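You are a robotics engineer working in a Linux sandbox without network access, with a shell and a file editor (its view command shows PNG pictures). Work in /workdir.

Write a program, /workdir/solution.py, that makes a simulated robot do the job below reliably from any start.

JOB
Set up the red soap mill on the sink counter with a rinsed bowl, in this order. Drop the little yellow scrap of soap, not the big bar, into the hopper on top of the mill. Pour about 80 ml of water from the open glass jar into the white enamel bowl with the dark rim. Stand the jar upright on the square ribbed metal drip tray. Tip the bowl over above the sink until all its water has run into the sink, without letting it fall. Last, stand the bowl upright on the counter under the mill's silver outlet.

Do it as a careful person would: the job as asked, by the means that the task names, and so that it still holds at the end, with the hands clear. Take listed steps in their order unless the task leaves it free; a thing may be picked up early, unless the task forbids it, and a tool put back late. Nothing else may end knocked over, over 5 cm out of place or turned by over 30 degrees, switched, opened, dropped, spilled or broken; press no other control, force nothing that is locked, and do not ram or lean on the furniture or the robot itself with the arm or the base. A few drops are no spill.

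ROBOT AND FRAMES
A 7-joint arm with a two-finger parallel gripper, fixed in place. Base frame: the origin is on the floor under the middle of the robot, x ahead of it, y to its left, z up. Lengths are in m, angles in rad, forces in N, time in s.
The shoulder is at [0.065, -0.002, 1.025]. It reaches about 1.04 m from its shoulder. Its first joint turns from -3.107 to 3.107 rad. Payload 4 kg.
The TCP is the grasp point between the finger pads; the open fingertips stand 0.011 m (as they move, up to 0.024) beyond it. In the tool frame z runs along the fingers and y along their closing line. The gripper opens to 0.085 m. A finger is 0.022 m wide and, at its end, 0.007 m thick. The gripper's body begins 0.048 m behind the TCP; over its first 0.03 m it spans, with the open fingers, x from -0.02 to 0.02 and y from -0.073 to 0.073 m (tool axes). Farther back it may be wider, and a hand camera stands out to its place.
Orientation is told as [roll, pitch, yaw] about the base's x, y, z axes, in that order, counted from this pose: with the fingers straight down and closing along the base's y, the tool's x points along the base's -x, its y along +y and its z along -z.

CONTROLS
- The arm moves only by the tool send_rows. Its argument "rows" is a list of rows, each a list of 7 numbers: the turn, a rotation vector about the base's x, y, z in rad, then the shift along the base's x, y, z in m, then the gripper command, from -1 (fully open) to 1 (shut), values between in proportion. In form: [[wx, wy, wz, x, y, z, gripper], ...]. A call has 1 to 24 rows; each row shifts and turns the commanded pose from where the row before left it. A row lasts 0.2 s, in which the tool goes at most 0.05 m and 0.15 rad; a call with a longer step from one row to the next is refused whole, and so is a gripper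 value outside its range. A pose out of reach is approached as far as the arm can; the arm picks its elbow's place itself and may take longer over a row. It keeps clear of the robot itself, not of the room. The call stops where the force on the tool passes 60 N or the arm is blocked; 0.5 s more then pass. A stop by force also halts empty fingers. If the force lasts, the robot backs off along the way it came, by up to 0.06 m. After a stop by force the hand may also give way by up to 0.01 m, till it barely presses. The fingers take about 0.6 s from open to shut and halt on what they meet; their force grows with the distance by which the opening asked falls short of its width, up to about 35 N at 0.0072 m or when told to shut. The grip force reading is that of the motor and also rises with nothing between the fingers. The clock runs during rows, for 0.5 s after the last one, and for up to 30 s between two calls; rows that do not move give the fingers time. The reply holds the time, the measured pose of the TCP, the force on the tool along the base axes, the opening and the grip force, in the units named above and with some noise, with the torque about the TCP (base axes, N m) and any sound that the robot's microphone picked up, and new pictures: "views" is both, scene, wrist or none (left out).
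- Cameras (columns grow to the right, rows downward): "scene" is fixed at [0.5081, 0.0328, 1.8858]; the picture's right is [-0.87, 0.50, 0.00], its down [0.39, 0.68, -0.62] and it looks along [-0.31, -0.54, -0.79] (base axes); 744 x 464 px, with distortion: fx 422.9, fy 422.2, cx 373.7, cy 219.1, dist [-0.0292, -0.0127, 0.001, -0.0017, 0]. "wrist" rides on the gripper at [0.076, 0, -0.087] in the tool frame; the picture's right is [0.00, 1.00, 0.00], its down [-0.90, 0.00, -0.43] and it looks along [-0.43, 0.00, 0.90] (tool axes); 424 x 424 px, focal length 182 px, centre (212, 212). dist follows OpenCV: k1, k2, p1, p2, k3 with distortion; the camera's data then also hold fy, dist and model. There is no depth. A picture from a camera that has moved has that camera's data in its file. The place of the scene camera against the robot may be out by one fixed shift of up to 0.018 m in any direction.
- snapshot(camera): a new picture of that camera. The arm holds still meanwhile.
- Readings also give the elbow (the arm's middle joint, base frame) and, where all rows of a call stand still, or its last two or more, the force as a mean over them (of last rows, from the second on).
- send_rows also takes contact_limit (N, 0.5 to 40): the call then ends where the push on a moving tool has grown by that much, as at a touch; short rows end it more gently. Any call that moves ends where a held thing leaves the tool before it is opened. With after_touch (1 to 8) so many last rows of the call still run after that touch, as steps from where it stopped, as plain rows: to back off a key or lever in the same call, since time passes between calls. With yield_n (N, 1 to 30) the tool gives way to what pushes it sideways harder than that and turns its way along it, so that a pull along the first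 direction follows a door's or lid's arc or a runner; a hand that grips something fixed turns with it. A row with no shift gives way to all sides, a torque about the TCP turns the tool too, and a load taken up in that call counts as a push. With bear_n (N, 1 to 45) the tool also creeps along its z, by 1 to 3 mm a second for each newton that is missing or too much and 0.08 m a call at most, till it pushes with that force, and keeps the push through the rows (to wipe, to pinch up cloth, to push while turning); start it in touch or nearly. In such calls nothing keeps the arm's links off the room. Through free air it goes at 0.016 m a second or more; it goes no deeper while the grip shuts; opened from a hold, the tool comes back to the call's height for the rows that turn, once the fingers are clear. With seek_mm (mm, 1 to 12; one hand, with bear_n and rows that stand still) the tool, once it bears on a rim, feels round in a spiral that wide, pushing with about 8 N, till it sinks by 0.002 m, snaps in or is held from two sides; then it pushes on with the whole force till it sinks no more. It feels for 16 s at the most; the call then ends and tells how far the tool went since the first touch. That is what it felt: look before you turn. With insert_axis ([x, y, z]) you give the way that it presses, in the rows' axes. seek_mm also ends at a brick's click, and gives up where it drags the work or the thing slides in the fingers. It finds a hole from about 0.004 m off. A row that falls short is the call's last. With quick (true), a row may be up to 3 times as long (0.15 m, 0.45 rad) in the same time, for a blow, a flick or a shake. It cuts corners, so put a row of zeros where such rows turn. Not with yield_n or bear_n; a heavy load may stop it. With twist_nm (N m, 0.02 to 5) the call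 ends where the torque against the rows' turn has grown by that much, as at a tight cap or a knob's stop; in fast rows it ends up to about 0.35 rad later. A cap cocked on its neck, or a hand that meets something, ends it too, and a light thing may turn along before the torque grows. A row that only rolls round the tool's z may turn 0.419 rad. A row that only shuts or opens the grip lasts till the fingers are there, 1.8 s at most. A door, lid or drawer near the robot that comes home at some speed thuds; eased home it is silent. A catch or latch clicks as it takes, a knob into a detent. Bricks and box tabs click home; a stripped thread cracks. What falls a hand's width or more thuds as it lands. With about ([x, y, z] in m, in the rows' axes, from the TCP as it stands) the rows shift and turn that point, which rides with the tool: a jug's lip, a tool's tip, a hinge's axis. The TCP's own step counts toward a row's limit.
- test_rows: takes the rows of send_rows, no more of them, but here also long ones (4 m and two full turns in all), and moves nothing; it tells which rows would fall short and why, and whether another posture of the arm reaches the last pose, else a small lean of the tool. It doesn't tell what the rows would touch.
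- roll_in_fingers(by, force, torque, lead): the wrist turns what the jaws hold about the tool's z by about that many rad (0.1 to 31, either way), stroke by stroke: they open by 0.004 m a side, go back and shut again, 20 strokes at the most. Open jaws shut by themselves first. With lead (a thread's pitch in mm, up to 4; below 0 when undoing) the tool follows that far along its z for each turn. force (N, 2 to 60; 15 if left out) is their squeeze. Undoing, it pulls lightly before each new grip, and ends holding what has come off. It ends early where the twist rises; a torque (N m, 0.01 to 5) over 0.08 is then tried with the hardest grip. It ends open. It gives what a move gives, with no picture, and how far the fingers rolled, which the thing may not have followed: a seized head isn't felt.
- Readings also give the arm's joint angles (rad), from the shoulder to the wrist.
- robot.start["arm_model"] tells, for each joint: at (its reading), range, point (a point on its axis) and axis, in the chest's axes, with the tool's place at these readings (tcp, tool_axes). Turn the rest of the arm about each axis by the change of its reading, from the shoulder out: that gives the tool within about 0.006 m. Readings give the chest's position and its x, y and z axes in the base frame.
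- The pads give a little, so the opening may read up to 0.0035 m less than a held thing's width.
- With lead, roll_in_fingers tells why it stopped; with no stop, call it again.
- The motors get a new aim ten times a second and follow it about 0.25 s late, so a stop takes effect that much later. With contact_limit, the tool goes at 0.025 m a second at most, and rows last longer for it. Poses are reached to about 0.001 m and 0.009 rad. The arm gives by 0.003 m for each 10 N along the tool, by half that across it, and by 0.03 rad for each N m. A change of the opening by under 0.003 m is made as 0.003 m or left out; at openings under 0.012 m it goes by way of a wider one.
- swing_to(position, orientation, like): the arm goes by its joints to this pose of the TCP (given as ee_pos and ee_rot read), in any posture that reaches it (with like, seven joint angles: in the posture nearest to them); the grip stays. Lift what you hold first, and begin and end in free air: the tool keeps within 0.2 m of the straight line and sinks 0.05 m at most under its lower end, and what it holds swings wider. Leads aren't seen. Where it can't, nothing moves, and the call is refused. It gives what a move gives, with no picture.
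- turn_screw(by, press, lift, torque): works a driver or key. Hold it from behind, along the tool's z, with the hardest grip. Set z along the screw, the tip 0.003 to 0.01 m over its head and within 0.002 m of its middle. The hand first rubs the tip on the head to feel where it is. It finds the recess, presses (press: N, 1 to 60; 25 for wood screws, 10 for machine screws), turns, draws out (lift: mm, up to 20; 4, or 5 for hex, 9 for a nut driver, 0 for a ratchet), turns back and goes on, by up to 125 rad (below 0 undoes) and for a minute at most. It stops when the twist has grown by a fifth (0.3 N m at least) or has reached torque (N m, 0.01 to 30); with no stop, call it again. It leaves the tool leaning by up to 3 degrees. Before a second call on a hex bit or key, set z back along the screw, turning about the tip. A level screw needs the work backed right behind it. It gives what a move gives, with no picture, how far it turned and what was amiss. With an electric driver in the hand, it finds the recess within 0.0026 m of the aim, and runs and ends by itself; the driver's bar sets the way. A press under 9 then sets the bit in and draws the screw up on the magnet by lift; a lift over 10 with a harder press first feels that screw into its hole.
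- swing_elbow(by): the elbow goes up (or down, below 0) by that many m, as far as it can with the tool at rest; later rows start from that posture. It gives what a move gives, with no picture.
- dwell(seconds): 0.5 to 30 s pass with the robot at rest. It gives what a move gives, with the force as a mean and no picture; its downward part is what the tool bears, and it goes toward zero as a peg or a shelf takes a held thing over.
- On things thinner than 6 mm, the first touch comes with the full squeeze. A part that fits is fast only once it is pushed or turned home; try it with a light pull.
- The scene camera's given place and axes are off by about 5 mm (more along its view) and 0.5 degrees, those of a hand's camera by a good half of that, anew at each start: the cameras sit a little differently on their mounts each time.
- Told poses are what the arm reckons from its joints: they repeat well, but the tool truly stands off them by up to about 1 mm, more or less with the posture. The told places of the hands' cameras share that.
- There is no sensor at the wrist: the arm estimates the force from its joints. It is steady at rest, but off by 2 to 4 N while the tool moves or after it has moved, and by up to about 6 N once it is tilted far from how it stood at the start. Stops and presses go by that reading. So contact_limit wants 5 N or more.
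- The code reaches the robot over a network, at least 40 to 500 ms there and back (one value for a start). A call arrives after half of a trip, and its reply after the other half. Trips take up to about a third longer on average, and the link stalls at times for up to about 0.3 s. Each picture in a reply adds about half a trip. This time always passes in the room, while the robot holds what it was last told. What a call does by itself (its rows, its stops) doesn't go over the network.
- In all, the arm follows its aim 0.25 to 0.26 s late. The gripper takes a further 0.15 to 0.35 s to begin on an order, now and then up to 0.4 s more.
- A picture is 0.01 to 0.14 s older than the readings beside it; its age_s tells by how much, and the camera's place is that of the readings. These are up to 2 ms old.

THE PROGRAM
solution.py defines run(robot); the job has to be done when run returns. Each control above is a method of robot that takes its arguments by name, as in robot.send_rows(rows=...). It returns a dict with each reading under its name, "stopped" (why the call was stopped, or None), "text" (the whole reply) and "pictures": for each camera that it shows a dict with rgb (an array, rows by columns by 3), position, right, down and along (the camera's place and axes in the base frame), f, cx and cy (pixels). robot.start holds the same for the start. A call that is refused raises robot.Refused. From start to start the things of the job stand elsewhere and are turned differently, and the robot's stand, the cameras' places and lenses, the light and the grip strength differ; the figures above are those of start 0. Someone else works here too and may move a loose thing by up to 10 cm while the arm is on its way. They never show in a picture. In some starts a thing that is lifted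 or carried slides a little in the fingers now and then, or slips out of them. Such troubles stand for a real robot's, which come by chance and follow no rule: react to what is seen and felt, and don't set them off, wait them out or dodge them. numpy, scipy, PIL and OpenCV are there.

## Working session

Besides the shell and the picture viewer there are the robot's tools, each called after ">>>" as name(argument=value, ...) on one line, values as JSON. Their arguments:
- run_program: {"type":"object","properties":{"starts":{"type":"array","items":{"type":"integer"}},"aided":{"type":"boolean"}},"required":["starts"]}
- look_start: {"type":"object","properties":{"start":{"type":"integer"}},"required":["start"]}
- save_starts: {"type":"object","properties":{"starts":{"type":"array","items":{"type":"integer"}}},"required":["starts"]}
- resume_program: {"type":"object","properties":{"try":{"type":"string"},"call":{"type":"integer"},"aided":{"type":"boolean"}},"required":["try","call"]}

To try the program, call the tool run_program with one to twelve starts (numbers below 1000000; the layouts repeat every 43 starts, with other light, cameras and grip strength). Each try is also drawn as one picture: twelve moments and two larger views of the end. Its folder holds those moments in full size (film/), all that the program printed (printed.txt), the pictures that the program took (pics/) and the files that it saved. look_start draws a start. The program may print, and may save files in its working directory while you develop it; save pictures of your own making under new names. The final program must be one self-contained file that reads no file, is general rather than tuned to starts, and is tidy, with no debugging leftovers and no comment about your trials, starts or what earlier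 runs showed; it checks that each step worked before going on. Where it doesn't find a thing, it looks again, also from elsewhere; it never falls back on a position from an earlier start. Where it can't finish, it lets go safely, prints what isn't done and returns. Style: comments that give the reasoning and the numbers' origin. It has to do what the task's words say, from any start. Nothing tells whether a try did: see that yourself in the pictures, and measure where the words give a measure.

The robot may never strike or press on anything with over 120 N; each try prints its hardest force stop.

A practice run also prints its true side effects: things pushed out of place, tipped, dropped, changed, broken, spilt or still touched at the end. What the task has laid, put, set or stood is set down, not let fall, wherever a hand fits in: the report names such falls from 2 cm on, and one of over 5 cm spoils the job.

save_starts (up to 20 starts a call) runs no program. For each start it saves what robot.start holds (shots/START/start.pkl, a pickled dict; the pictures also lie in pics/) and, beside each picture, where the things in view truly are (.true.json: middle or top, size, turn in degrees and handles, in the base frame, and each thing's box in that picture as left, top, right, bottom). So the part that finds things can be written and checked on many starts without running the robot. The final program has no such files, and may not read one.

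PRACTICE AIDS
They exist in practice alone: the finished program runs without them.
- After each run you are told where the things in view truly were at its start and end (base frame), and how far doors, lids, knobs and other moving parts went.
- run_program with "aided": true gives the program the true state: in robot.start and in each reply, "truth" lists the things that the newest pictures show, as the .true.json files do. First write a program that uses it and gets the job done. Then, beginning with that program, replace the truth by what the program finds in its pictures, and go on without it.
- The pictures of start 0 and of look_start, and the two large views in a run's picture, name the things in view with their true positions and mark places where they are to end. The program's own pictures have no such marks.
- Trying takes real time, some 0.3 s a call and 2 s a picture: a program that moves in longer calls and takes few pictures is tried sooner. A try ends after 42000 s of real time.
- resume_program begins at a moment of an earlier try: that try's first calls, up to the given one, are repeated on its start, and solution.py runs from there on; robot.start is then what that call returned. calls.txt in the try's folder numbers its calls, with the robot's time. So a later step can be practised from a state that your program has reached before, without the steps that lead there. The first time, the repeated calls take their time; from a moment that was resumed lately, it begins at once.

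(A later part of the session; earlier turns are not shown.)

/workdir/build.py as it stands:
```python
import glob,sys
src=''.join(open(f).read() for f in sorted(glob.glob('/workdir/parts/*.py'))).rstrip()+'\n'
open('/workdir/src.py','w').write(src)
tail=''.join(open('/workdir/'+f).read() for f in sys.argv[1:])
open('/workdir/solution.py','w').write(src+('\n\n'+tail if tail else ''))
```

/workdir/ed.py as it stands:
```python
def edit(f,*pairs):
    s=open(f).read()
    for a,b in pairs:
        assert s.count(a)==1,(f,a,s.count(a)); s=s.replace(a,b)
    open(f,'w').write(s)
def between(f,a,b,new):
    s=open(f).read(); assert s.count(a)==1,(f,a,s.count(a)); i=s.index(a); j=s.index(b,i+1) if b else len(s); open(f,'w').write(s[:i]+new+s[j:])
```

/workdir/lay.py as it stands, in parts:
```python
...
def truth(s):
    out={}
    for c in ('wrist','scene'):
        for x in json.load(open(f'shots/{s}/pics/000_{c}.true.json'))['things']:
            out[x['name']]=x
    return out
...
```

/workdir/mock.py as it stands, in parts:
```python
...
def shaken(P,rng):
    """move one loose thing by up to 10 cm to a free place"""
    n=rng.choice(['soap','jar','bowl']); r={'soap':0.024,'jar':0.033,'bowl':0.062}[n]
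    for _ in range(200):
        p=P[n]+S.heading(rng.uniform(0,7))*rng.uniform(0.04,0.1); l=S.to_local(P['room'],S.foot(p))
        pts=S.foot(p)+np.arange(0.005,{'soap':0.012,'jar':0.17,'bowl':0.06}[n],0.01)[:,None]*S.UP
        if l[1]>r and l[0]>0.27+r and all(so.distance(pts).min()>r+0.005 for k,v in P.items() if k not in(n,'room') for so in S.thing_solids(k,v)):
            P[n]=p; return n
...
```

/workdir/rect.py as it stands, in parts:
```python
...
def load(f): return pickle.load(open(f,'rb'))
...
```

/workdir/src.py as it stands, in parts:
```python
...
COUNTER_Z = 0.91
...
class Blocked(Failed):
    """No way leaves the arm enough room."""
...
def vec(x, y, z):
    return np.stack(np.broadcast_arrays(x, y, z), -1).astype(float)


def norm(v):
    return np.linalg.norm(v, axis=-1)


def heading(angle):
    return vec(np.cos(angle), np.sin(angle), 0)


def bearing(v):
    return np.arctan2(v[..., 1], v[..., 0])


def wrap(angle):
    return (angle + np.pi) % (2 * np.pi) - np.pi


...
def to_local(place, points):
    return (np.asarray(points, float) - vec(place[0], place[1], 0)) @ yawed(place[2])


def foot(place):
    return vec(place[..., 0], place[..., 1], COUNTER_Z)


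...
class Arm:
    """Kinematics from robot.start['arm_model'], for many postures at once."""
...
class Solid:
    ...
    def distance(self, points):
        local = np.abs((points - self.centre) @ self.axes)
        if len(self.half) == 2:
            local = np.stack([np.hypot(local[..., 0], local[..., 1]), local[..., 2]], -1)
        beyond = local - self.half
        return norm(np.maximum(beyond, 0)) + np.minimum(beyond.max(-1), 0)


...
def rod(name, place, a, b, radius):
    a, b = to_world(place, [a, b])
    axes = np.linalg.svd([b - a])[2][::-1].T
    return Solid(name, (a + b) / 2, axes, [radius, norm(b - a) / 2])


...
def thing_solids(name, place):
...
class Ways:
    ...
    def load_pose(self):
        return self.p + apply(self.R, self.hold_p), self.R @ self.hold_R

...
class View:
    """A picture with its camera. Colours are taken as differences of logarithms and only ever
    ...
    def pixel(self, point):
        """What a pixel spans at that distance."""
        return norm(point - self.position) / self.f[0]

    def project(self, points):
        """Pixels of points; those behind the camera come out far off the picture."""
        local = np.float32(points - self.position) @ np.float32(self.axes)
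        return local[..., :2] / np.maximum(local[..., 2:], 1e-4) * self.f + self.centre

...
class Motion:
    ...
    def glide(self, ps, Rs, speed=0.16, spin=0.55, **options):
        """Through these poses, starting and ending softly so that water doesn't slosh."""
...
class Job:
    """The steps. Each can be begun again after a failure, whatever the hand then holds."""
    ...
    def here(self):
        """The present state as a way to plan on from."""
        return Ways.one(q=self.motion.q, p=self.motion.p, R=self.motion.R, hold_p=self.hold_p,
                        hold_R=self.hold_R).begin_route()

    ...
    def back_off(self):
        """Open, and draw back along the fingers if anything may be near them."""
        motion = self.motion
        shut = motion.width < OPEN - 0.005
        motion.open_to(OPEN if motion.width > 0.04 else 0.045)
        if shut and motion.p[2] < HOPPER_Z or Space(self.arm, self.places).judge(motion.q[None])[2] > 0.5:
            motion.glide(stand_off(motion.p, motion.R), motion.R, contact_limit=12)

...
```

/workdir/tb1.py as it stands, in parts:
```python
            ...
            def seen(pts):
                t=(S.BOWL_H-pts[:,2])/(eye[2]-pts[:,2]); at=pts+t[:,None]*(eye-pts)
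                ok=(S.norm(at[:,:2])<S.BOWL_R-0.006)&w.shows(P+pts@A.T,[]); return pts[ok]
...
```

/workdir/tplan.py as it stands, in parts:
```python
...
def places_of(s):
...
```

```bash
cd /workdir && grep -v "| OK$" m2_shake.txt | cut -c1-460 | tail -n +6
```

```text
14.21 soap cpu 395 room 3  | (drop_soap m2) / the soap scrap into the hopper: things stand too close for the hand, and there is no way to make room / (drop_soap m2) / the soap scrap into the hopper: things stand too close for the hand, and there is no way to make room / (drop_soap m2) / t ... room / Not done: the soap scrap into the hopper; 80 ml into the bowl; the jar onto the tray; the bowl emptied over the sink; the bowl under the outlet
23.21 bowl cpu 35 room -0 counter/bowl/link2 squeezed>rinse_bowl>tip | A flake of soap may be left in the bowl: NCW for the arm / OK
```

```bash
cd /workdir && export OMP_NUM_THREADS=1 OPENBLAS_NUM_THREADS=1 && cat > tcup.py <<'EOF'
import glob,json,pickle,numpy as np,src as S,lay
from tplan import places_of
for n in range(43):
    P=places_of(n); t=lay.truth(n); f=lambda p:(S.to_local(P['mill'],S.vec(p[0],p[1],0))[:2]*1000).round()
    if 'soap' in P and f(P['soap'])[0]>-90:
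        print(n,'soap',f(P['soap']),'dist %.2f'%S.norm(P['soap'][:2]-[0.06,0]),'base',f([0,0]),'cup',f(lay.P(t['dosing cup'])) if 'dosing cup' in t else None)
C=[(S.to_local(places_of(n)['mill'],S.vec(*lay.P(lay.truth(n)['dosing cup'])[:2],0))[:2]*1000).round() for n in range(43) if 'dosing cup' in lay.truth(n)]
print(len(C),np.min(C,0),np.max(C,0)); print([t for t in (lay.truth(n).get('dosing cup') for n in range(43)) if t][0])
EOF
python3 tcup.py
```

```text
1 soap [ -23. -101.] dist 0.56 base [-450. -530.] cup None
2 soap [ 41. -78.] dist 0.61 base [-500. -480.] cup [214.  50.]
7 soap [121. -54.] dist 0.76 base [-550. -530.] cup None
8 soap [-54. -95.] dist 0.59 base [-450. -530.] cup None
10 soap [  62. -105.] dist 0.66 base [-549. -480.] cup None
14 soap [131. -61.] dist 0.79 base [-550. -530.] cup None
17 soap [ 37. -98.] dist 0.66 base [-600. -430.] cup None
18 soap [  22. -121.] dist 0.64 base [-500. -580.] cup None
19 soap [ -79. -125.] dist 0.54 base [-500. -530.] cup None
20 soap [ 105. -136.] dist 0.71 base [-550. -530.] cup None
28 soap [-33.  53.] dist 0.75 base [-450. -580.] cup None
33 soap [-79.  50.] dist 0.75 base [-700. -430.] cup None
36 soap [ 40. -94.] dist 0.70 base [-600. -430.] cup None
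42 soap [-79.  88.] dist 0.58 base [-350. -480.] cup None
2 [214.  49.] [305.  50.]
{'name': 'dosing cup', 'centre': [0.88, -0.13, 0.948], 'size': [0.058, 0.058, 0.075], 'yaw': -45.0, 'tilt': 0, 'foot_top_z': [0.91, 0.985], 'box': [521, 414, 567, 457]}
```

```bash
cd /workdir && export OMP_NUM_THREADS=1 OPENBLAS_NUM_THREADS=1 && cat > tcup2.py <<'EOF'
import glob,json,pickle,numpy as np,src as S,lay
from tplan import places_of
PL={n:places_of(n) for n in range(43)}; seen={}
def add(n,T):
    for t in (T or []):
        if not isinstance(t,dict): continue
        c=t.get('centre') or t.get('top') or t.get('middle')
        if c is None: continue
        l=S.to_local(PL[n]['mill'],c)
        if l[0]>0.1 and l[2]>0.9 and l[1]<0.28 and t['name'] not in('soap end','glass jar','enamel bowl'): seen.setdefault(t['name'],{})[n]=((l*1000).round().astype(int).tolist(),t.get('size'))
for d in glob.glob('runs/0*'):
    n=int(d.split('start')[1])%43
    if n in seen.get('dosing cup',{}): continue
    try:
        for _,_,_,_,r in pickle.load(open(d+'/log.pkl','rb'))[:1]: pass
    except Exception: continue
    for f in sorted(glob.glob(d+'/v*.pkl'))[:26]: add(n,pickle.load(open(f,'rb')).get('truth'))
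for s in range(60): add(s%43,list(lay.truth(s).values()))
for k,v in seen.items(): print(k,list(v.values())[0][1],{n:x[0][:2] for n,x in sorted(v.items())})
EOF
python3 tcup2.py
cat > tmap.py <<'EOF'
import sys,pickle,numpy as np,src as S,time
from tplan import places_of
def one(n):
    arm=S.Arm(pickle.load(open(f'shots/{n}/start.pkl','rb'))); P=places_of(n); rng=np.random.default_rng(n); bad=[]; k=0; drags=0
    while k<30:
        p=P['soap']+S.heading(rng.uniform(0,7))*rng.uniform(0.04,0.1); l=S.to_local(P['room'],S.foot(p))
        pts=S.foot(p)+[[0,0,0.005]]
        if l[1]<0.024 or any(so.distance(pts).min()<0.029 for kk,v in P.items() if kk not in('soap','room') for so in S.thing_solids(kk,v)): continue
        k+=1; Q={**P,'soap':p}; Q.pop('jar'); Q.pop('bowl'); ok=False
        for arm.margins in S.MARGINS:
            for f in(S.soap_grips,S.soap_drags):
                try: f(arm,Q); ok=True; drags+=f is S.soap_drags; break
                except S.Blocked: pass
            if ok: break
        if not ok: bad.append((S.to_local(P['mill'],S.foot(p))[:2]*1000).round().astype(int).tolist())
    return n,len(bad),drags,bad
if __name__=='__main__':
    for n in eval(sys.argv[1]): print(*one(n),flush=True)
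EOF
timeout 500 python3 tmap.py "[7,14,2,20,10,17]"
```

```text
dosing cup [0.058, 0.058, 0.075] {0: [239, 92], 1: [285, 50], 2: [214, 50], 3: [240, 12], 4: [278, 50], 6: [279, 49], 7: [307, 49], 8: [240, 86], 10: [300, 49], 11: [215, 51], 12: [267, 50], 13: [269, 49], 14: [300, 50], 16: [240, 11], 17: [240, 81], 18: [293, 50], 19: [240, -5], 20: [290, 49], 21: [240, 86], 22: [293, 49], 23: [305, 49], 24: [207, 50], 25: [210, 50], 26: [280, 49], 28: [240, 86], 38: [240, 93]}
dryer tank [0.188, 0.323, 0.09] {7: [544, -13], 14: [545, -12]}
7 11 8 [[174, -58], [182, 11], [189, -49], [130, 33], [131, 17], [182, -41], [137, 19], [186, -8], [109, 35], [162, 30], [181, -4]]
14 15 9 [[221, -42], [202, -77], [198, -13], [169, -40], [214, -76], [173, -62], [114, 22], [173, -34], [172, 12], [188, -65], [211, -72], [230, -50], [180, -62], [96, 28], [184, 7]]
2 0 3 []
20 1 5 [[177, -89]]
10 0 3 []
17 0 0 []
```

```bash
cd /workdir && export OMP_NUM_THREADS=1 OPENBLAS_NUM_THREADS=1 && cat > tmap2.py <<'EOF'
import tmap,src as S,sys
rs=S.room_solids
S.room_solids=lambda room:[s for s in rs(room) if s.name!='cup']+[S.rod('cup',room,(1.02,0.2,0.91),(1.02,0.2,0.987),0.032)]
for n in(7,14): print(*tmap.one(n),flush=True)
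EOF
timeout 400 python3 tmap2.py
python3 - <<'EOF'
import glob,pickle,numpy as np,cv2,src as S
from tplan import places_of
ims=[]; done=set()
for d in sorted(glob.glob('runs/0[12]*')):
    n=int(d.split('start')[1])%43
    if n in done or len(ims)>=16: continue
    for cam in('wrist','scene'):
        for f in sorted(glob.glob(d+'/v*.pkl'))[:14]:
            v=pickle.load(open(f,'rb')); c=[t for t in (v.get('truth') or []) if t['name']=='dosing cup']
            if c and v.get('cam')==cam:
                w=S.View(v,[]); x,y=w.project(np.array(c[0]['centre'])); r=0.09/w.pixel(np.array(c[0]['centre']))
                if 20<x<v['rgb'].shape[1]-20 and 20<y<v['rgb'].shape[0]-20:
                    im=cv2.warpAffine(np.ascontiguousarray(v['rgb'][...,::-1]),np.array([[75/r,0,75-x*75/r],[0,75/r,75-y*75/r]],float),(150,150),flags=cv2.INTER_CUBIC); cv2.putText(im,'%d %s'%(n,cam[0]),(2,14),0,0.5,(0,255,0),1); ims.append(im); done.add(n); break
ims=(ims+[0*ims[0]]*16)[:16]; cv2.imwrite('v/a.png',np.vstack([np.hstack(ims[:8]),np.hstack(ims[8:])]))
EOF
```

```text
7 1 9 [[109, 35]]
14 2 10 [[114, 22], [96, 28]]
```

View /workdir/v/a.png

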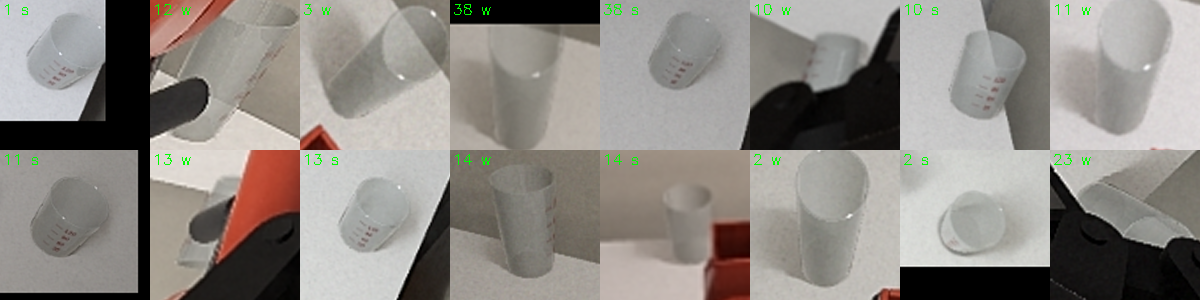

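```bash
cd /workdir; python3 - <<'EOF'
import glob,re
n=0
for d in sorted(glob.glob('runs/01[2456]*')+glob.glob('runs/019*')+glob.glob('runs/022*')):
    t=open(d+'/printed.txt').read(); n+=1
    big=[(a,int(b)) for a,b in re.findall(r"\('(\w+)', (\d+)\)",t) if int(b)>20]+re.findall(r"\('(soap|jar|bowl)', '(gone)'\)",t)
    if big: print(d[5:],int(d.split('start')[1])%43,big)
print(n)
EOF
wc -l m2_shake.txt; grep -v "| OK$" m2_shake.txt | cut -c1-260 | tail -n +8
```

```text
015_start105 19 [('soap', 74)]
015_start110 24 [('jar', 'gone')]
016_start112 26 [('bowl', 'gone')]
016_start119 33 [('soap', 58)]
019_start130 1 [('soap', 53)]
45
86 m2_shake.txt
37.21 jar cpu 89 room 3  | (pour m2) / 80 ml into the bowl: things stand too close for the hand, and there is no way to make room / (pour m2) / 80 ml into the bowl: things stand too close for the hand, and there is no way to make room / (pour m2) / 80 ml into 
41.21 bowl cpu 30 room 3  | LIMIT [-0.8   1.34  1.35  0.31 -0.36  1.5  -1.32] / LIMIT [-0.8   1.34  1.35  0.32 -0.36  1.48 -1.32] / LIMIT [-0.8   1.35  1.42  0.32 -0.43  1.48 -1.31] / LIMIT [-0.8   1.34  1.42  0.31 -0.43  1.5  -1.31] / LIMIT [-0.8   1.34  1.42
```

```bash
cd /workdir && export OMP_NUM_THREADS=1 OPENBLAS_NUM_THREADS=1 && grep "^41.21" m2_shake.txt | cut -c250-600; cat > t37.py <<'EOF'
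import pickle,numpy as np, mock, src as S
from tplan import places_of
for n in(37,41):
    P=places_of(n); P0=dict(P); tag=mock.shaken(P,np.random.default_rng(2100+n)); print(n,tag,(S.to_local(P['mill'],S.foot(P0[tag]))[:2]*1000).round(),{k:(S.to_local(P['mill'],S.foot(v))[:2]*1000).round() for k,v in P.items()},'base',S.to_local(P['mill'],[0,0,0]),'dist',S.norm(P[tag][:2]-[0.06,0]))
EOF
python3 t37.py
```

```text
 1.34  1.42  0.31 -0.43  1.5  -1.31] / OK
37 jar [-41. 223.] {'room': array([-720., -150.]), 'mill': array([0., 0.]), 'pusher': array([-30., 140.]), 'soap': array([-245., -133.]), 'jar': array([-60., 295.]), 'bowl': array([-282.,   27.]), 'tray': array([-185.,  230.])} base [-0.55 -0.53  0.  ] dist 0.9087085235539799
41 bowl [-302.   91.] {'room': array([-720., -150.]), 'mill': array([0., 0.]), 'pusher': array([-30., 140.]), 'soap': array([-99., 133.]), 'jar': array([-175.,   59.]), 'bowl': array([-353.,   77.]), 'tray': array([-240.,  262.])} base [-0.5  -0.58  0.  ] dist 0.6432044008268168
```

```bash
cd /workdir && export OMP_NUM_THREADS=1 OPENBLAS_NUM_THREADS=1 && cat > tdrop.py <<'EOF'
import glob,pickle,numpy as np,src as S
from scipy.spatial.transform import Rotation as Rot
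from tplan import places_of
for d in sorted(glob.glob('runs/016*')+glob.glob('runs/019*')+glob.glob('runs/022*')+glob.glob('runs/034*')):
    log=pickle.load(open(d+'/log.pkl','rb')); n=int(d.split('start')[1]); mill=places_of(n%43)['mill']
    o=[x for x in log if x[2].endswith('drop_soap>open_to>send')]
    if not o: continue
    call,r=o[0][0],o[0][4]; hold=None; end=None
    for f in sorted(glob.glob(d+'/v*.pkl'))[:40]:
        v=pickle.load(open(f,'rb'))
        if v['call']>call: break
        if v['held']=='soap': hold=v['hold']
    R=Rot.from_euler('xyz',r['ee_rot']).as_matrix()@S.TOOL_DOWN; A=R@hold[1]; m=np.array(r['ee_pos'])+R@hold[0]+A[:,2]*0.006
    print(d[5:],'long-axis tilt %3.0f'%np.degrees(np.arcsin(abs(A[2,0]))),'yaw %3.0f'%np.degrees(S.wrap(2*(S.bearing(A[:,0])-mill[2]))/2),'hand pitch %3.0f'%np.degrees(np.arcsin(-R[2,2])),'mid',(S.to_local(mill,m)*1000).round())
EOF
python3 tdrop.py
```

```text
016_start112 long-axis tilt   5 yaw   0 hand pitch  40 mid [  -1.    1. 1141.]
016_start113 long-axis tilt  25 yaw  -1 hand pitch  50 mid [  -1.    1. 1144.]
016_start116 long-axis tilt  16 yaw   0 hand pitch  60 mid [  -3.   -0. 1145.]
016_start117 long-axis tilt   0 yaw  -0 hand pitch  30 mid [  -1.    0. 1140.]
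016_start118 long-axis tilt   0 yaw   0 hand pitch  60 mid [  -1.   -0. 1139.]
016_start119 long-axis tilt   5 yaw   0 hand pitch  30 mid [  -0.    2. 1141.]
016_start120 long-axis tilt  67 yaw  75 hand pitch  50 mid [  -2.   -1. 1149.]
016_start121 long-axis tilt  40 yaw   0 hand pitch  80 mid [  -2.   -0. 1147.]
016_start122 long-axis tilt  69 yaw  -0 hand pitch  50 mid [  -1.    0. 1149.]
016_start123 long-axis tilt  40 yaw  -0 hand pitch  50 mid [  -1.   -2. 1147.]
016_start125 long-axis tilt  29 yaw  -0 hand pitch  60 mid [  -2.    0. 1148.]
019_start126 long-axis tilt  24 yaw  -0 hand pitch  50 mid [  -1.   -1. 1146.]
019_start130 long-axis tilt   4 yaw  -0 hand pitch  50 mid [  -0.   -1. 1141.]
019_start138 long-axis tilt  15 yaw  -0 hand pitch  60 mid [  -2.    1. 1143.]
019_start144 long-axis tilt  25 yaw   0 hand pitch  50 mid [   0.   -0. 1144.]
019_start157 long-axis tilt   9 yaw   0 hand pitch  40 mid [   4.   -1. 1140.]
019_start166 long-axis tilt  40 yaw   0 hand pitch  50 mid [  -0.    1. 1150.]
022_start127 long-axis tilt  24 yaw  -0 hand pitch  40 mid [   0.   -2. 1145.]
022_start128 long-axis tilt   1 yaw   0 hand pitch  60 mid [   0.   -0. 1141.]
022_start129 long-axis tilt   5 yaw   0 hand pitch  50 mid [   1.   -1. 1142.]
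022_start131 long-axis tilt   5 yaw  -0 hand pitch  40 mid [  -2.    0. 1139.]
022_start132 long-axis tilt  66 yaw  -0 hand pitch  40 mid [   2.    0. 1149.]
022_start133 long-axis tilt  25 yaw   0 hand pitch  50 mid [  -2.    1. 1144.]
022_start134 long-axis tilt  40 yaw  -0 hand pitch  50 mid [   1.   -0. 1147.]
022_start135 long-axis tilt  21 yaw   0 hand pitch  70 mid [  -0.   -1. 1145.]
022_start136 long-axis tilt   0 yaw   0 hand pitch  40 mid [   1.   -1. 1140.]
022_start137 long-axis tilt  70 yaw   1 hand pitch  50 mid [  -0.   -1. 1148.]
022_start173 long-axis tilt  57 yaw   0 hand pitch  60 mid [  -1.    0. 1148.]
022_start187 long-axis tilt  25 yaw   0 hand pitch  50 mid [  -1.    0. 1143.]
034_start135 long-axis tilt  21 yaw  -0 hand pitch  70 mid [  -1.   -1. 1144.]
034_start152 long-axis tilt  10 yaw  -0 hand pitch  80 mid [   1.    0. 1142.]
034_start49 long-axis tilt  21 yaw  -0 hand pitch  70 mid [   1.   -3. 1145.]
034_start59 long-axis tilt  46 yaw  -0 hand pitch  60 mid [  -1.    0. 1147.]
034_start66 long-axis tilt  11 yaw  -0 hand pitch  80 mid [  -2.    0. 1143.]
034_start92 long-axis tilt  22 yaw  -1 hand pitch  70 mid [   1.   -3. 1144.]
```

```bash
cd /workdir && export OMP_NUM_THREADS=1 OPENBLAS_NUM_THREADS=1 && wc -l m2_shake.txt && grep -c "Not done" m2_shake.txt; pkill -f mock2.py; python3 build.py && diff final_031.py solution.py; md5sum solution.py; (python3 mock2.py "[(n,12) for n in range(43)]" > m2_all2.txt 2>&1 &) ; sleep 1
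```

```text
90 m2_shake.txt
2
46c46,50
< class Cramped(Failed):
---
> class Blocked(Failed):
>     """No way leaves the arm enough room."""
> 
> 
> class Cramped(Blocked):
132a137,142
> # The room that a way has to leave to the solids (m) and to the joints' ends (rad). Things are placed
> # to about 2 mm and the elbow strays by as much. Where that leaves no way, the later margins use up
> # the 2 to 4 mm by which the balls and solids are roomier than the real parts.
> MARGINS = [(0.003, 0.09), (0.0005, 0.065), (-0.002, 0.04)]
> 
> 
137a148
>         self.margins = MARGINS[0]
343d353
<     LEAST = 0.003       # less is refused: things are placed to about 2 mm, and the balls are roomy
347a358
>         self.least, self.least_limit = arm.margins
387c398
<         from 0 for far to 1), and whether they are allowed."""
---
>         from 0 for far to 1, and more in a squeeze), and whether they are allowed."""
390,391c401,403
<         return (p, R, (1 - room / self.ENOUGH) ** 2, np.maximum(1 - limit / 0.45, 0) ** 2,
<                 (room > self.LEAST) & (limit > 0.09))
---
>         near = (1 - room / self.ENOUGH) ** 2 + np.maximum(MARGINS[0][0] - room, 0) / 0.002
>         return (p, R, near, np.maximum(1 - limit / 0.45, 0) ** 2,
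>                 (room > self.least) & (limit > self.least_limit))
424c436
<             raise Failed('there is no clear way for the arm')
---
>             raise Blocked('there is no clear way for the arm')
505c517
<             except Failed:
---
>             except Blocked:
513c525
<             raise Failed('there is no clear way to carry the ' + space.load)
---
>             raise Blocked('there is no clear way to carry the ' + space.load)
560c572
<     least = np.minimum(room_at(starts) - 0.004, space.LEAST)
---
>     least = np.minimum(room_at(starts) - 0.004, space.least)
567c579
<         needed = np.minimum(least[i] + 0.003 * step, space.LEAST + 0.003 * (steps[i] - step))
---
>         needed = np.minimum(least[i] + 0.003 * step, space.least + 0.003 * (steps[i] - step))
727c739
<         except Failed:
---
>         except Blocked:
729c741
<     raise Failed('there is no clear grip on the soap')
---
>     raise Blocked('there is no clear grip on the soap')
897,898c909,911
<     Past 120 degrees it has to rise, as the wrist comes down."""
<     height = COUNTER_Z + np.interp(np.degrees(tilt), [60, 90, 120, 150], [BOWL_H + LIFT, 0.05, 0.05, 0.25])
---
>     Past 90 degrees the water is out and the wrist comes down, so the bowl may rise; past 120 it must."""
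>     height = COUNTER_Z + (np.interp(np.degrees(tilt), [60, 90, 120, 150], [BOWL_H + LIFT, 0.05, 0.05, 0.25])
>                           + np.interp(np.degrees(tilt), [90, 120, 150], [0, 1, 0]) * ways.rise)
906c919,920
<     ways = ways.fork(facing=EVERY_20, sink_x=[0.11, 0.04, -0.1], sink_y=[0.23, 0.28], off=[0, -0.7, 0.7])
---
>     ways = ways.fork(facing=EVERY_20, sink_x=[0.11, 0.04, -0.1], sink_y=[0.23, 0.28], off=[0, -0.7, 0.7],
>                      rise=[0, 0.1])
913,914c927,928
<     ways.cost = ways.cost + 0.2 * swing + 0.8 * np.abs(ways.off)
<     ways = ways.keep(swing < 2.6).best(40 * count)
---
>     ways.cost = ways.cost + 0.2 * swing + 0.8 * np.abs(ways.off) + 4 * ways.rise
>     ways = ways.keep(swing < 2.6).best(60 * count)
983c997
<             except Failed:
---
>             except Blocked:
1331a1346
>         self.trail = []     # the corners that the routes since the last swing have passed
1377a1393
>                 self.trail.append((self.p, self.R))
1379a1396,1399
>     def retrace(self):
>         """Back to the trail's last corner, through postures that the arm has had before."""
>         self.go(*self.trail.pop())
> 
1382c1402
<         refused = False
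---
>         refused, self.trail = False, []
1701c1721
<         except Failed:
---
>         except Blocked:
1703c1723
<         motion.go(way.p, way.R)
---
>         motion.follow(way.p, way.R)
1720c1740,1750
<         raise Failed('there is no clear way for the arm')
---
>         raise Blocked('there is no clear way for the arm')
> 
>     def squeezed(self, action):
>         """Do this; where it is blocked, begin it again with the next smaller margins."""
>         for margins in MARGINS:
>             self.arm.margins = margins
>             try:
>                 return action()
>             except Blocked:
>                 if margins == MARGINS[-1]:
>                     raise
1727c1757
<         except Failed:
---
>         except Blocked:
1765a1796
>         self.put_aside()
1771a1803
>         self.motion.trail = []      # a load is never taken back farther than to here
1828,1842c1860,1879
<         """Stand the load on a free spot or, failing that, right where it is."""
<         name, (below,) = self.held, self.here().load_pose()[0]
<         spots = list(free_spots(self.places, name, below))
<         if to_local(self.places['room'], below)[0] > SINK_HALF + LOAD_RADIUS[name]:
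<             spots.append(below * [1, 1, 0])
<         for spot in spots:
<             def plan(here):
<                 return spot_stands(here, self.arm, self.places, name, spot)
<             try:
<                 plan(self.here())
<             except Failed:
<                 continue
<             # The counter is bare there, so an early touch means that the load has sunk in the fingers.
<             return self.set_down(plan, early=0.04)
<         raise Failed(f'there is no free spot for the {name}')
---
>         """Stand the load, if there is one, on a free spot or right where it is. If even the smallest
>         margins allow neither, it is first taken back the way it came."""
>         while self.held:
>             name, (below,) = self.held, self.here().load_pose()[0]
>             spots = list(free_spots(self.places, name, below))
>             x, y, _ = to_local(self.places['room'], below)
>             if min(x - SINK_HALF, y) > LOAD_RADIUS[name]:
>                 spots.append(below * [1, 1, 0])
>             for spot in spots:
>                 def plan(here):
>                     return spot_stands(here, self.arm, self.places, name, spot)
>                 try:
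>                     plan(self.here())
>                 except Blocked:
>                     continue
>                 # The counter is bare there, so an early touch means that the load has sunk in the fingers.
>                 return self.set_down(plan, early=0.04)
>             if self.arm.margins != MARGINS[-1] or not self.motion.trail:
>                 raise Blocked(f'there is no free spot for the {name}')
>             self.motion.retrace()
1868c1905,1906
<         """On giving up: leave the load on a free spot, or else lower it till it rests."""
---
>         """On giving up: leave the load on a free spot, or else lower it till it rests. With nothing
>         under it, it is safer in the hand."""
1870,1871c1908
<             if self.held:
<                 self.put_aside()
---
>             self.squeezed(self.put_aside)
1873,1874c1910,1911
<             if self.held:
<                 self.motion.glide(vec(*self.motion.p[:2], COUNTER_Z), self.motion.R, contact_limit=6)
---
>             if self.held and self.motion.glide(vec(*self.motion.p[:2], COUNTER_Z), self.motion.R,
>                                                contact_limit=6):
1876a1914,1915
>         if self.held:
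>             print(f'The {self.held} is still in the hand: there is no place to set it down.')
1928d1966
<         self.take('jar', jar_ways)
1930,1935c1968
<         for _ in range(6):
<             way = way or self.carry(to_bowl)
<             if self.first_level is None:
<                 self.first_level = self.level = self.measure_level(0.045, 0.092)
<                 if self.level is None:
<                     raise Failed("I can't see the water in the jar")
---
>         for _ in range(7):
1937c1970
<             poured = (self.first_level - self.level) * ML_PER_M
---
>             poured = (self.first_level - self.level) * ML_PER_M if self.pours else 0
1942a1976,1981
>             self.take('jar', jar_ways)
>             way = way or self.carry(to_bowl)
>             if self.first_level is None:
>                 self.first_level = self.measure_level(0.045, 0.092)
>                 if self.first_level is None:
>                     raise Failed("I can't see the water in the jar")
2044,2045c2083,2084
<                     job.recover()
<                 step()
---
>                     job.squeezed(job.recover)
>                 job.squeezed(step)
2870ec4015670bb1af887dd7aea1fd31  solution.py
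```

```bash
cd /workdir && export OMP_NUM_THREADS=1 OPENBLAS_NUM_THREADS=1 && python3 - <<'EOF'
from ed import edit
edit('parts/h_job.py',
("""            if self.held and self.motion.glide(vec(*self.motion.p[:2], COUNTER_Z), self.motion.R,
                                               contact_limit=6):
                self.held = None
                self.back_off()
""","""            if self.held:
                self.motion.glide(vec(*self.motion.p[:2], COUNTER_Z), self.motion.R, contact_limit=6)
                # At rest its foot is at the counter's height, or reads higher if it has sunk in the fingers.
                if -0.005 < self.here().load_pose()[0][0, 2] - COUNTER_Z < 0.04:
                    self.held = None
                    self.back_off()
"""))
EOF
python3 build.py; awk 'length>110' src.py; cat > tlet.py <<'EOF'
import sys,numpy as np,mock2,src as S
class M(mock2.Mock):
    def send_rows(s,rows,**kw):     # the counter stops a load that is lowered onto it
        if s.held=='bowl' and kw.get('contact_limit'):
            for row in rows:
                r=super().send_rows([row],**kw); f=s.p+s.R@s.hp
                if f[2]<S.COUNTER_Z+0.001 and S.to_local(s.P['room'],f)[0]>S.SINK_HALF: return {**r,'stopped':'touch'}
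            return r
        return super().send_rows(rows,**kw)
mock2.Mock=M; sys.argv=sys.argv[:1]
def no(*a,**k): raise S.Blocked('forced')
orig=S.Job.stand_bowl
def stuck(job):
    S.spot_stands=no
    if not KEEP: job.motion.trail=[]
    raise S.Blocked('forced')
S.Job.stand_bowl=stuck; sp=S.spot_stands
for KEEP in(True,False):
    S.spot_stands=sp; print('trail kept' if KEEP else 'no trail',mock2.one((0,1))[-260:])
EOF
python3 tlet.py; python3 -m pyflakes solution.py 2>&1 | head; md5sum solution.py; cp solution.py final_035.py
```

```text
trail kept e bowl / (recover m2) / the bowl under the outlet: there is no free spot for the bowl / (recover m2) / th ... is no free spot for the bowl / (put_aside m2) / The bowl is still in the hand: there is no place to set it down. / Not done: the bowl under the outlet
no trail er the outlet: there is no free spot for the bowl / (recover m2) / the bowl under the outlet: there is no ... is no free spot for the bowl / (put_aside m2) / The bowl is still in the hand: there is no place to set it down. / Not done: the bowl under the outlet
python3.13: No module named pyflakes
77e2095fffaf382d4d7ed2523de1d3c4  solution.py
```

```bash
cd /workdir && export OMP_NUM_THREADS=1 OPENBLAS_NUM_THREADS=1 && python3 - <<'EOF'
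from ed import edit
edit('tlet.py',("for row in rows:","for row in np.repeat(np.array(rows)*([0.1]*6+[1]),10,0):"),("[-260:]","[-170:]"))
EOF
python3 tlet.py; cat m2_all2.txt | grep -v "room 3  | OK$" | cut -c1-200; wc -l m2_all2.txt
```

```text
trail kept ecover m2) / th ... pot for the bowl / (recover m2) / the bowl under the outlet: there is no free spot for the bowl / (put_aside m2) / Not done: the bowl under the outlet
no trail et: there is no ... is no free spot for the bowl / (put_aside m2) / The bowl is still in the hand: there is no place to set it down. / Not done: the bowl under the outlet
 3.12  cpu 32 room -17 mill/jar/load squeezed>pour>take>open_to | OK
 4.12  cpu 32 room -1 mill/jar/load squeezed>pour>take>open_to | OK
 5.12  cpu 30 room -12 mill/jar/load squeezed>pour>take>open_to | OK
8 m2_all2.txt
```

```bash
cd /workdir && md5sum solution.py final_035.py && wc -l solution.py && tail -50 m2_all2.txt && ps aux | grep -c mock2
```

```text
77e2095fffaf382d4d7ed2523de1d3c4  solution.py
77e2095fffaf382d4d7ed2523de1d3c4  final_035.py
2094 solution.py
 0.12  cpu 29 room 3  | OK
 1.12  cpu 25 room 3  | OK
 2.12  cpu 33 room 3  | OK
 3.12  cpu 32 room -17 mill/jar/load squeezed>pour>take>open_to | OK
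 4.12  cpu 32 room -1 mill/jar/load squeezed>pour>take>open_to | OK
 5.12  cpu 30 room -12 mill/jar/load squeezed>pour>take>open_to | OK
 6.12  cpu 45 room 3  | OK
 7.12  cpu 33 room 3  | OK
 8.12  cpu 34 room 3  | OK
 9.12  cpu 27 room 3  | OK
10.12  cpu 31 room 3  | OK
11.12  cpu 33 room 3  | OK
12.12  cpu 32 room 3  | OK
13.12  cpu 30 room 3  | OK
14.12  cpu 25 room 3  | OK
15.12  cpu 29 room 3  | OK
16.12  cpu 45 room 3  | OK
17.12  cpu 37 room -15 mill/jar/load squeezed>pour>take>open_to | OK
18.12  cpu 34 room 3  | OK
19.12  cpu 39 room 3  | OK
20.12  cpu 31 room 3  | OK
21.12  cpu 35 room 3  | OK
22.12  cpu 43 room 3  | OK
23.12  cpu 28 room 3 bowl/jar/hand10 squeezed>pour>pour_once | (stand_jar m1) / OK
24.12  cpu 25 room 3  | OK
25.12  cpu 36 room 3  | OK
26.12  cpu 34 room 3  | OK
27.12  cpu 34 room 3  | OK
28.12  cpu 63 room 3 pusher/None/hand1 squeezed>drop_soap>take>reach>approach | (drop_soap m1) / OK
29.12  cpu 31 room 3  | OK
30.12  cpu 33 room 3  | OK
31.12  cpu 39 room 3  | OK
32.12  cpu 27 room 3  | OK
33.12  cpu 26 room 3  | OK
34.12  cpu 32 room 3  | OK
35.12  cpu 26 room 3  | OK
36.12  cpu 27 room 3  | OK
37.12  cpu 27 room 3  | OK
38.12  cpu 39 room 3  | OK
39.12  cpu 27 room 3  | OK
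40.12  cpu 34 room 3  | OK
41.12  cpu 39 room 3  | OK
42.12  cpu 25 room 3  | OK
1
```

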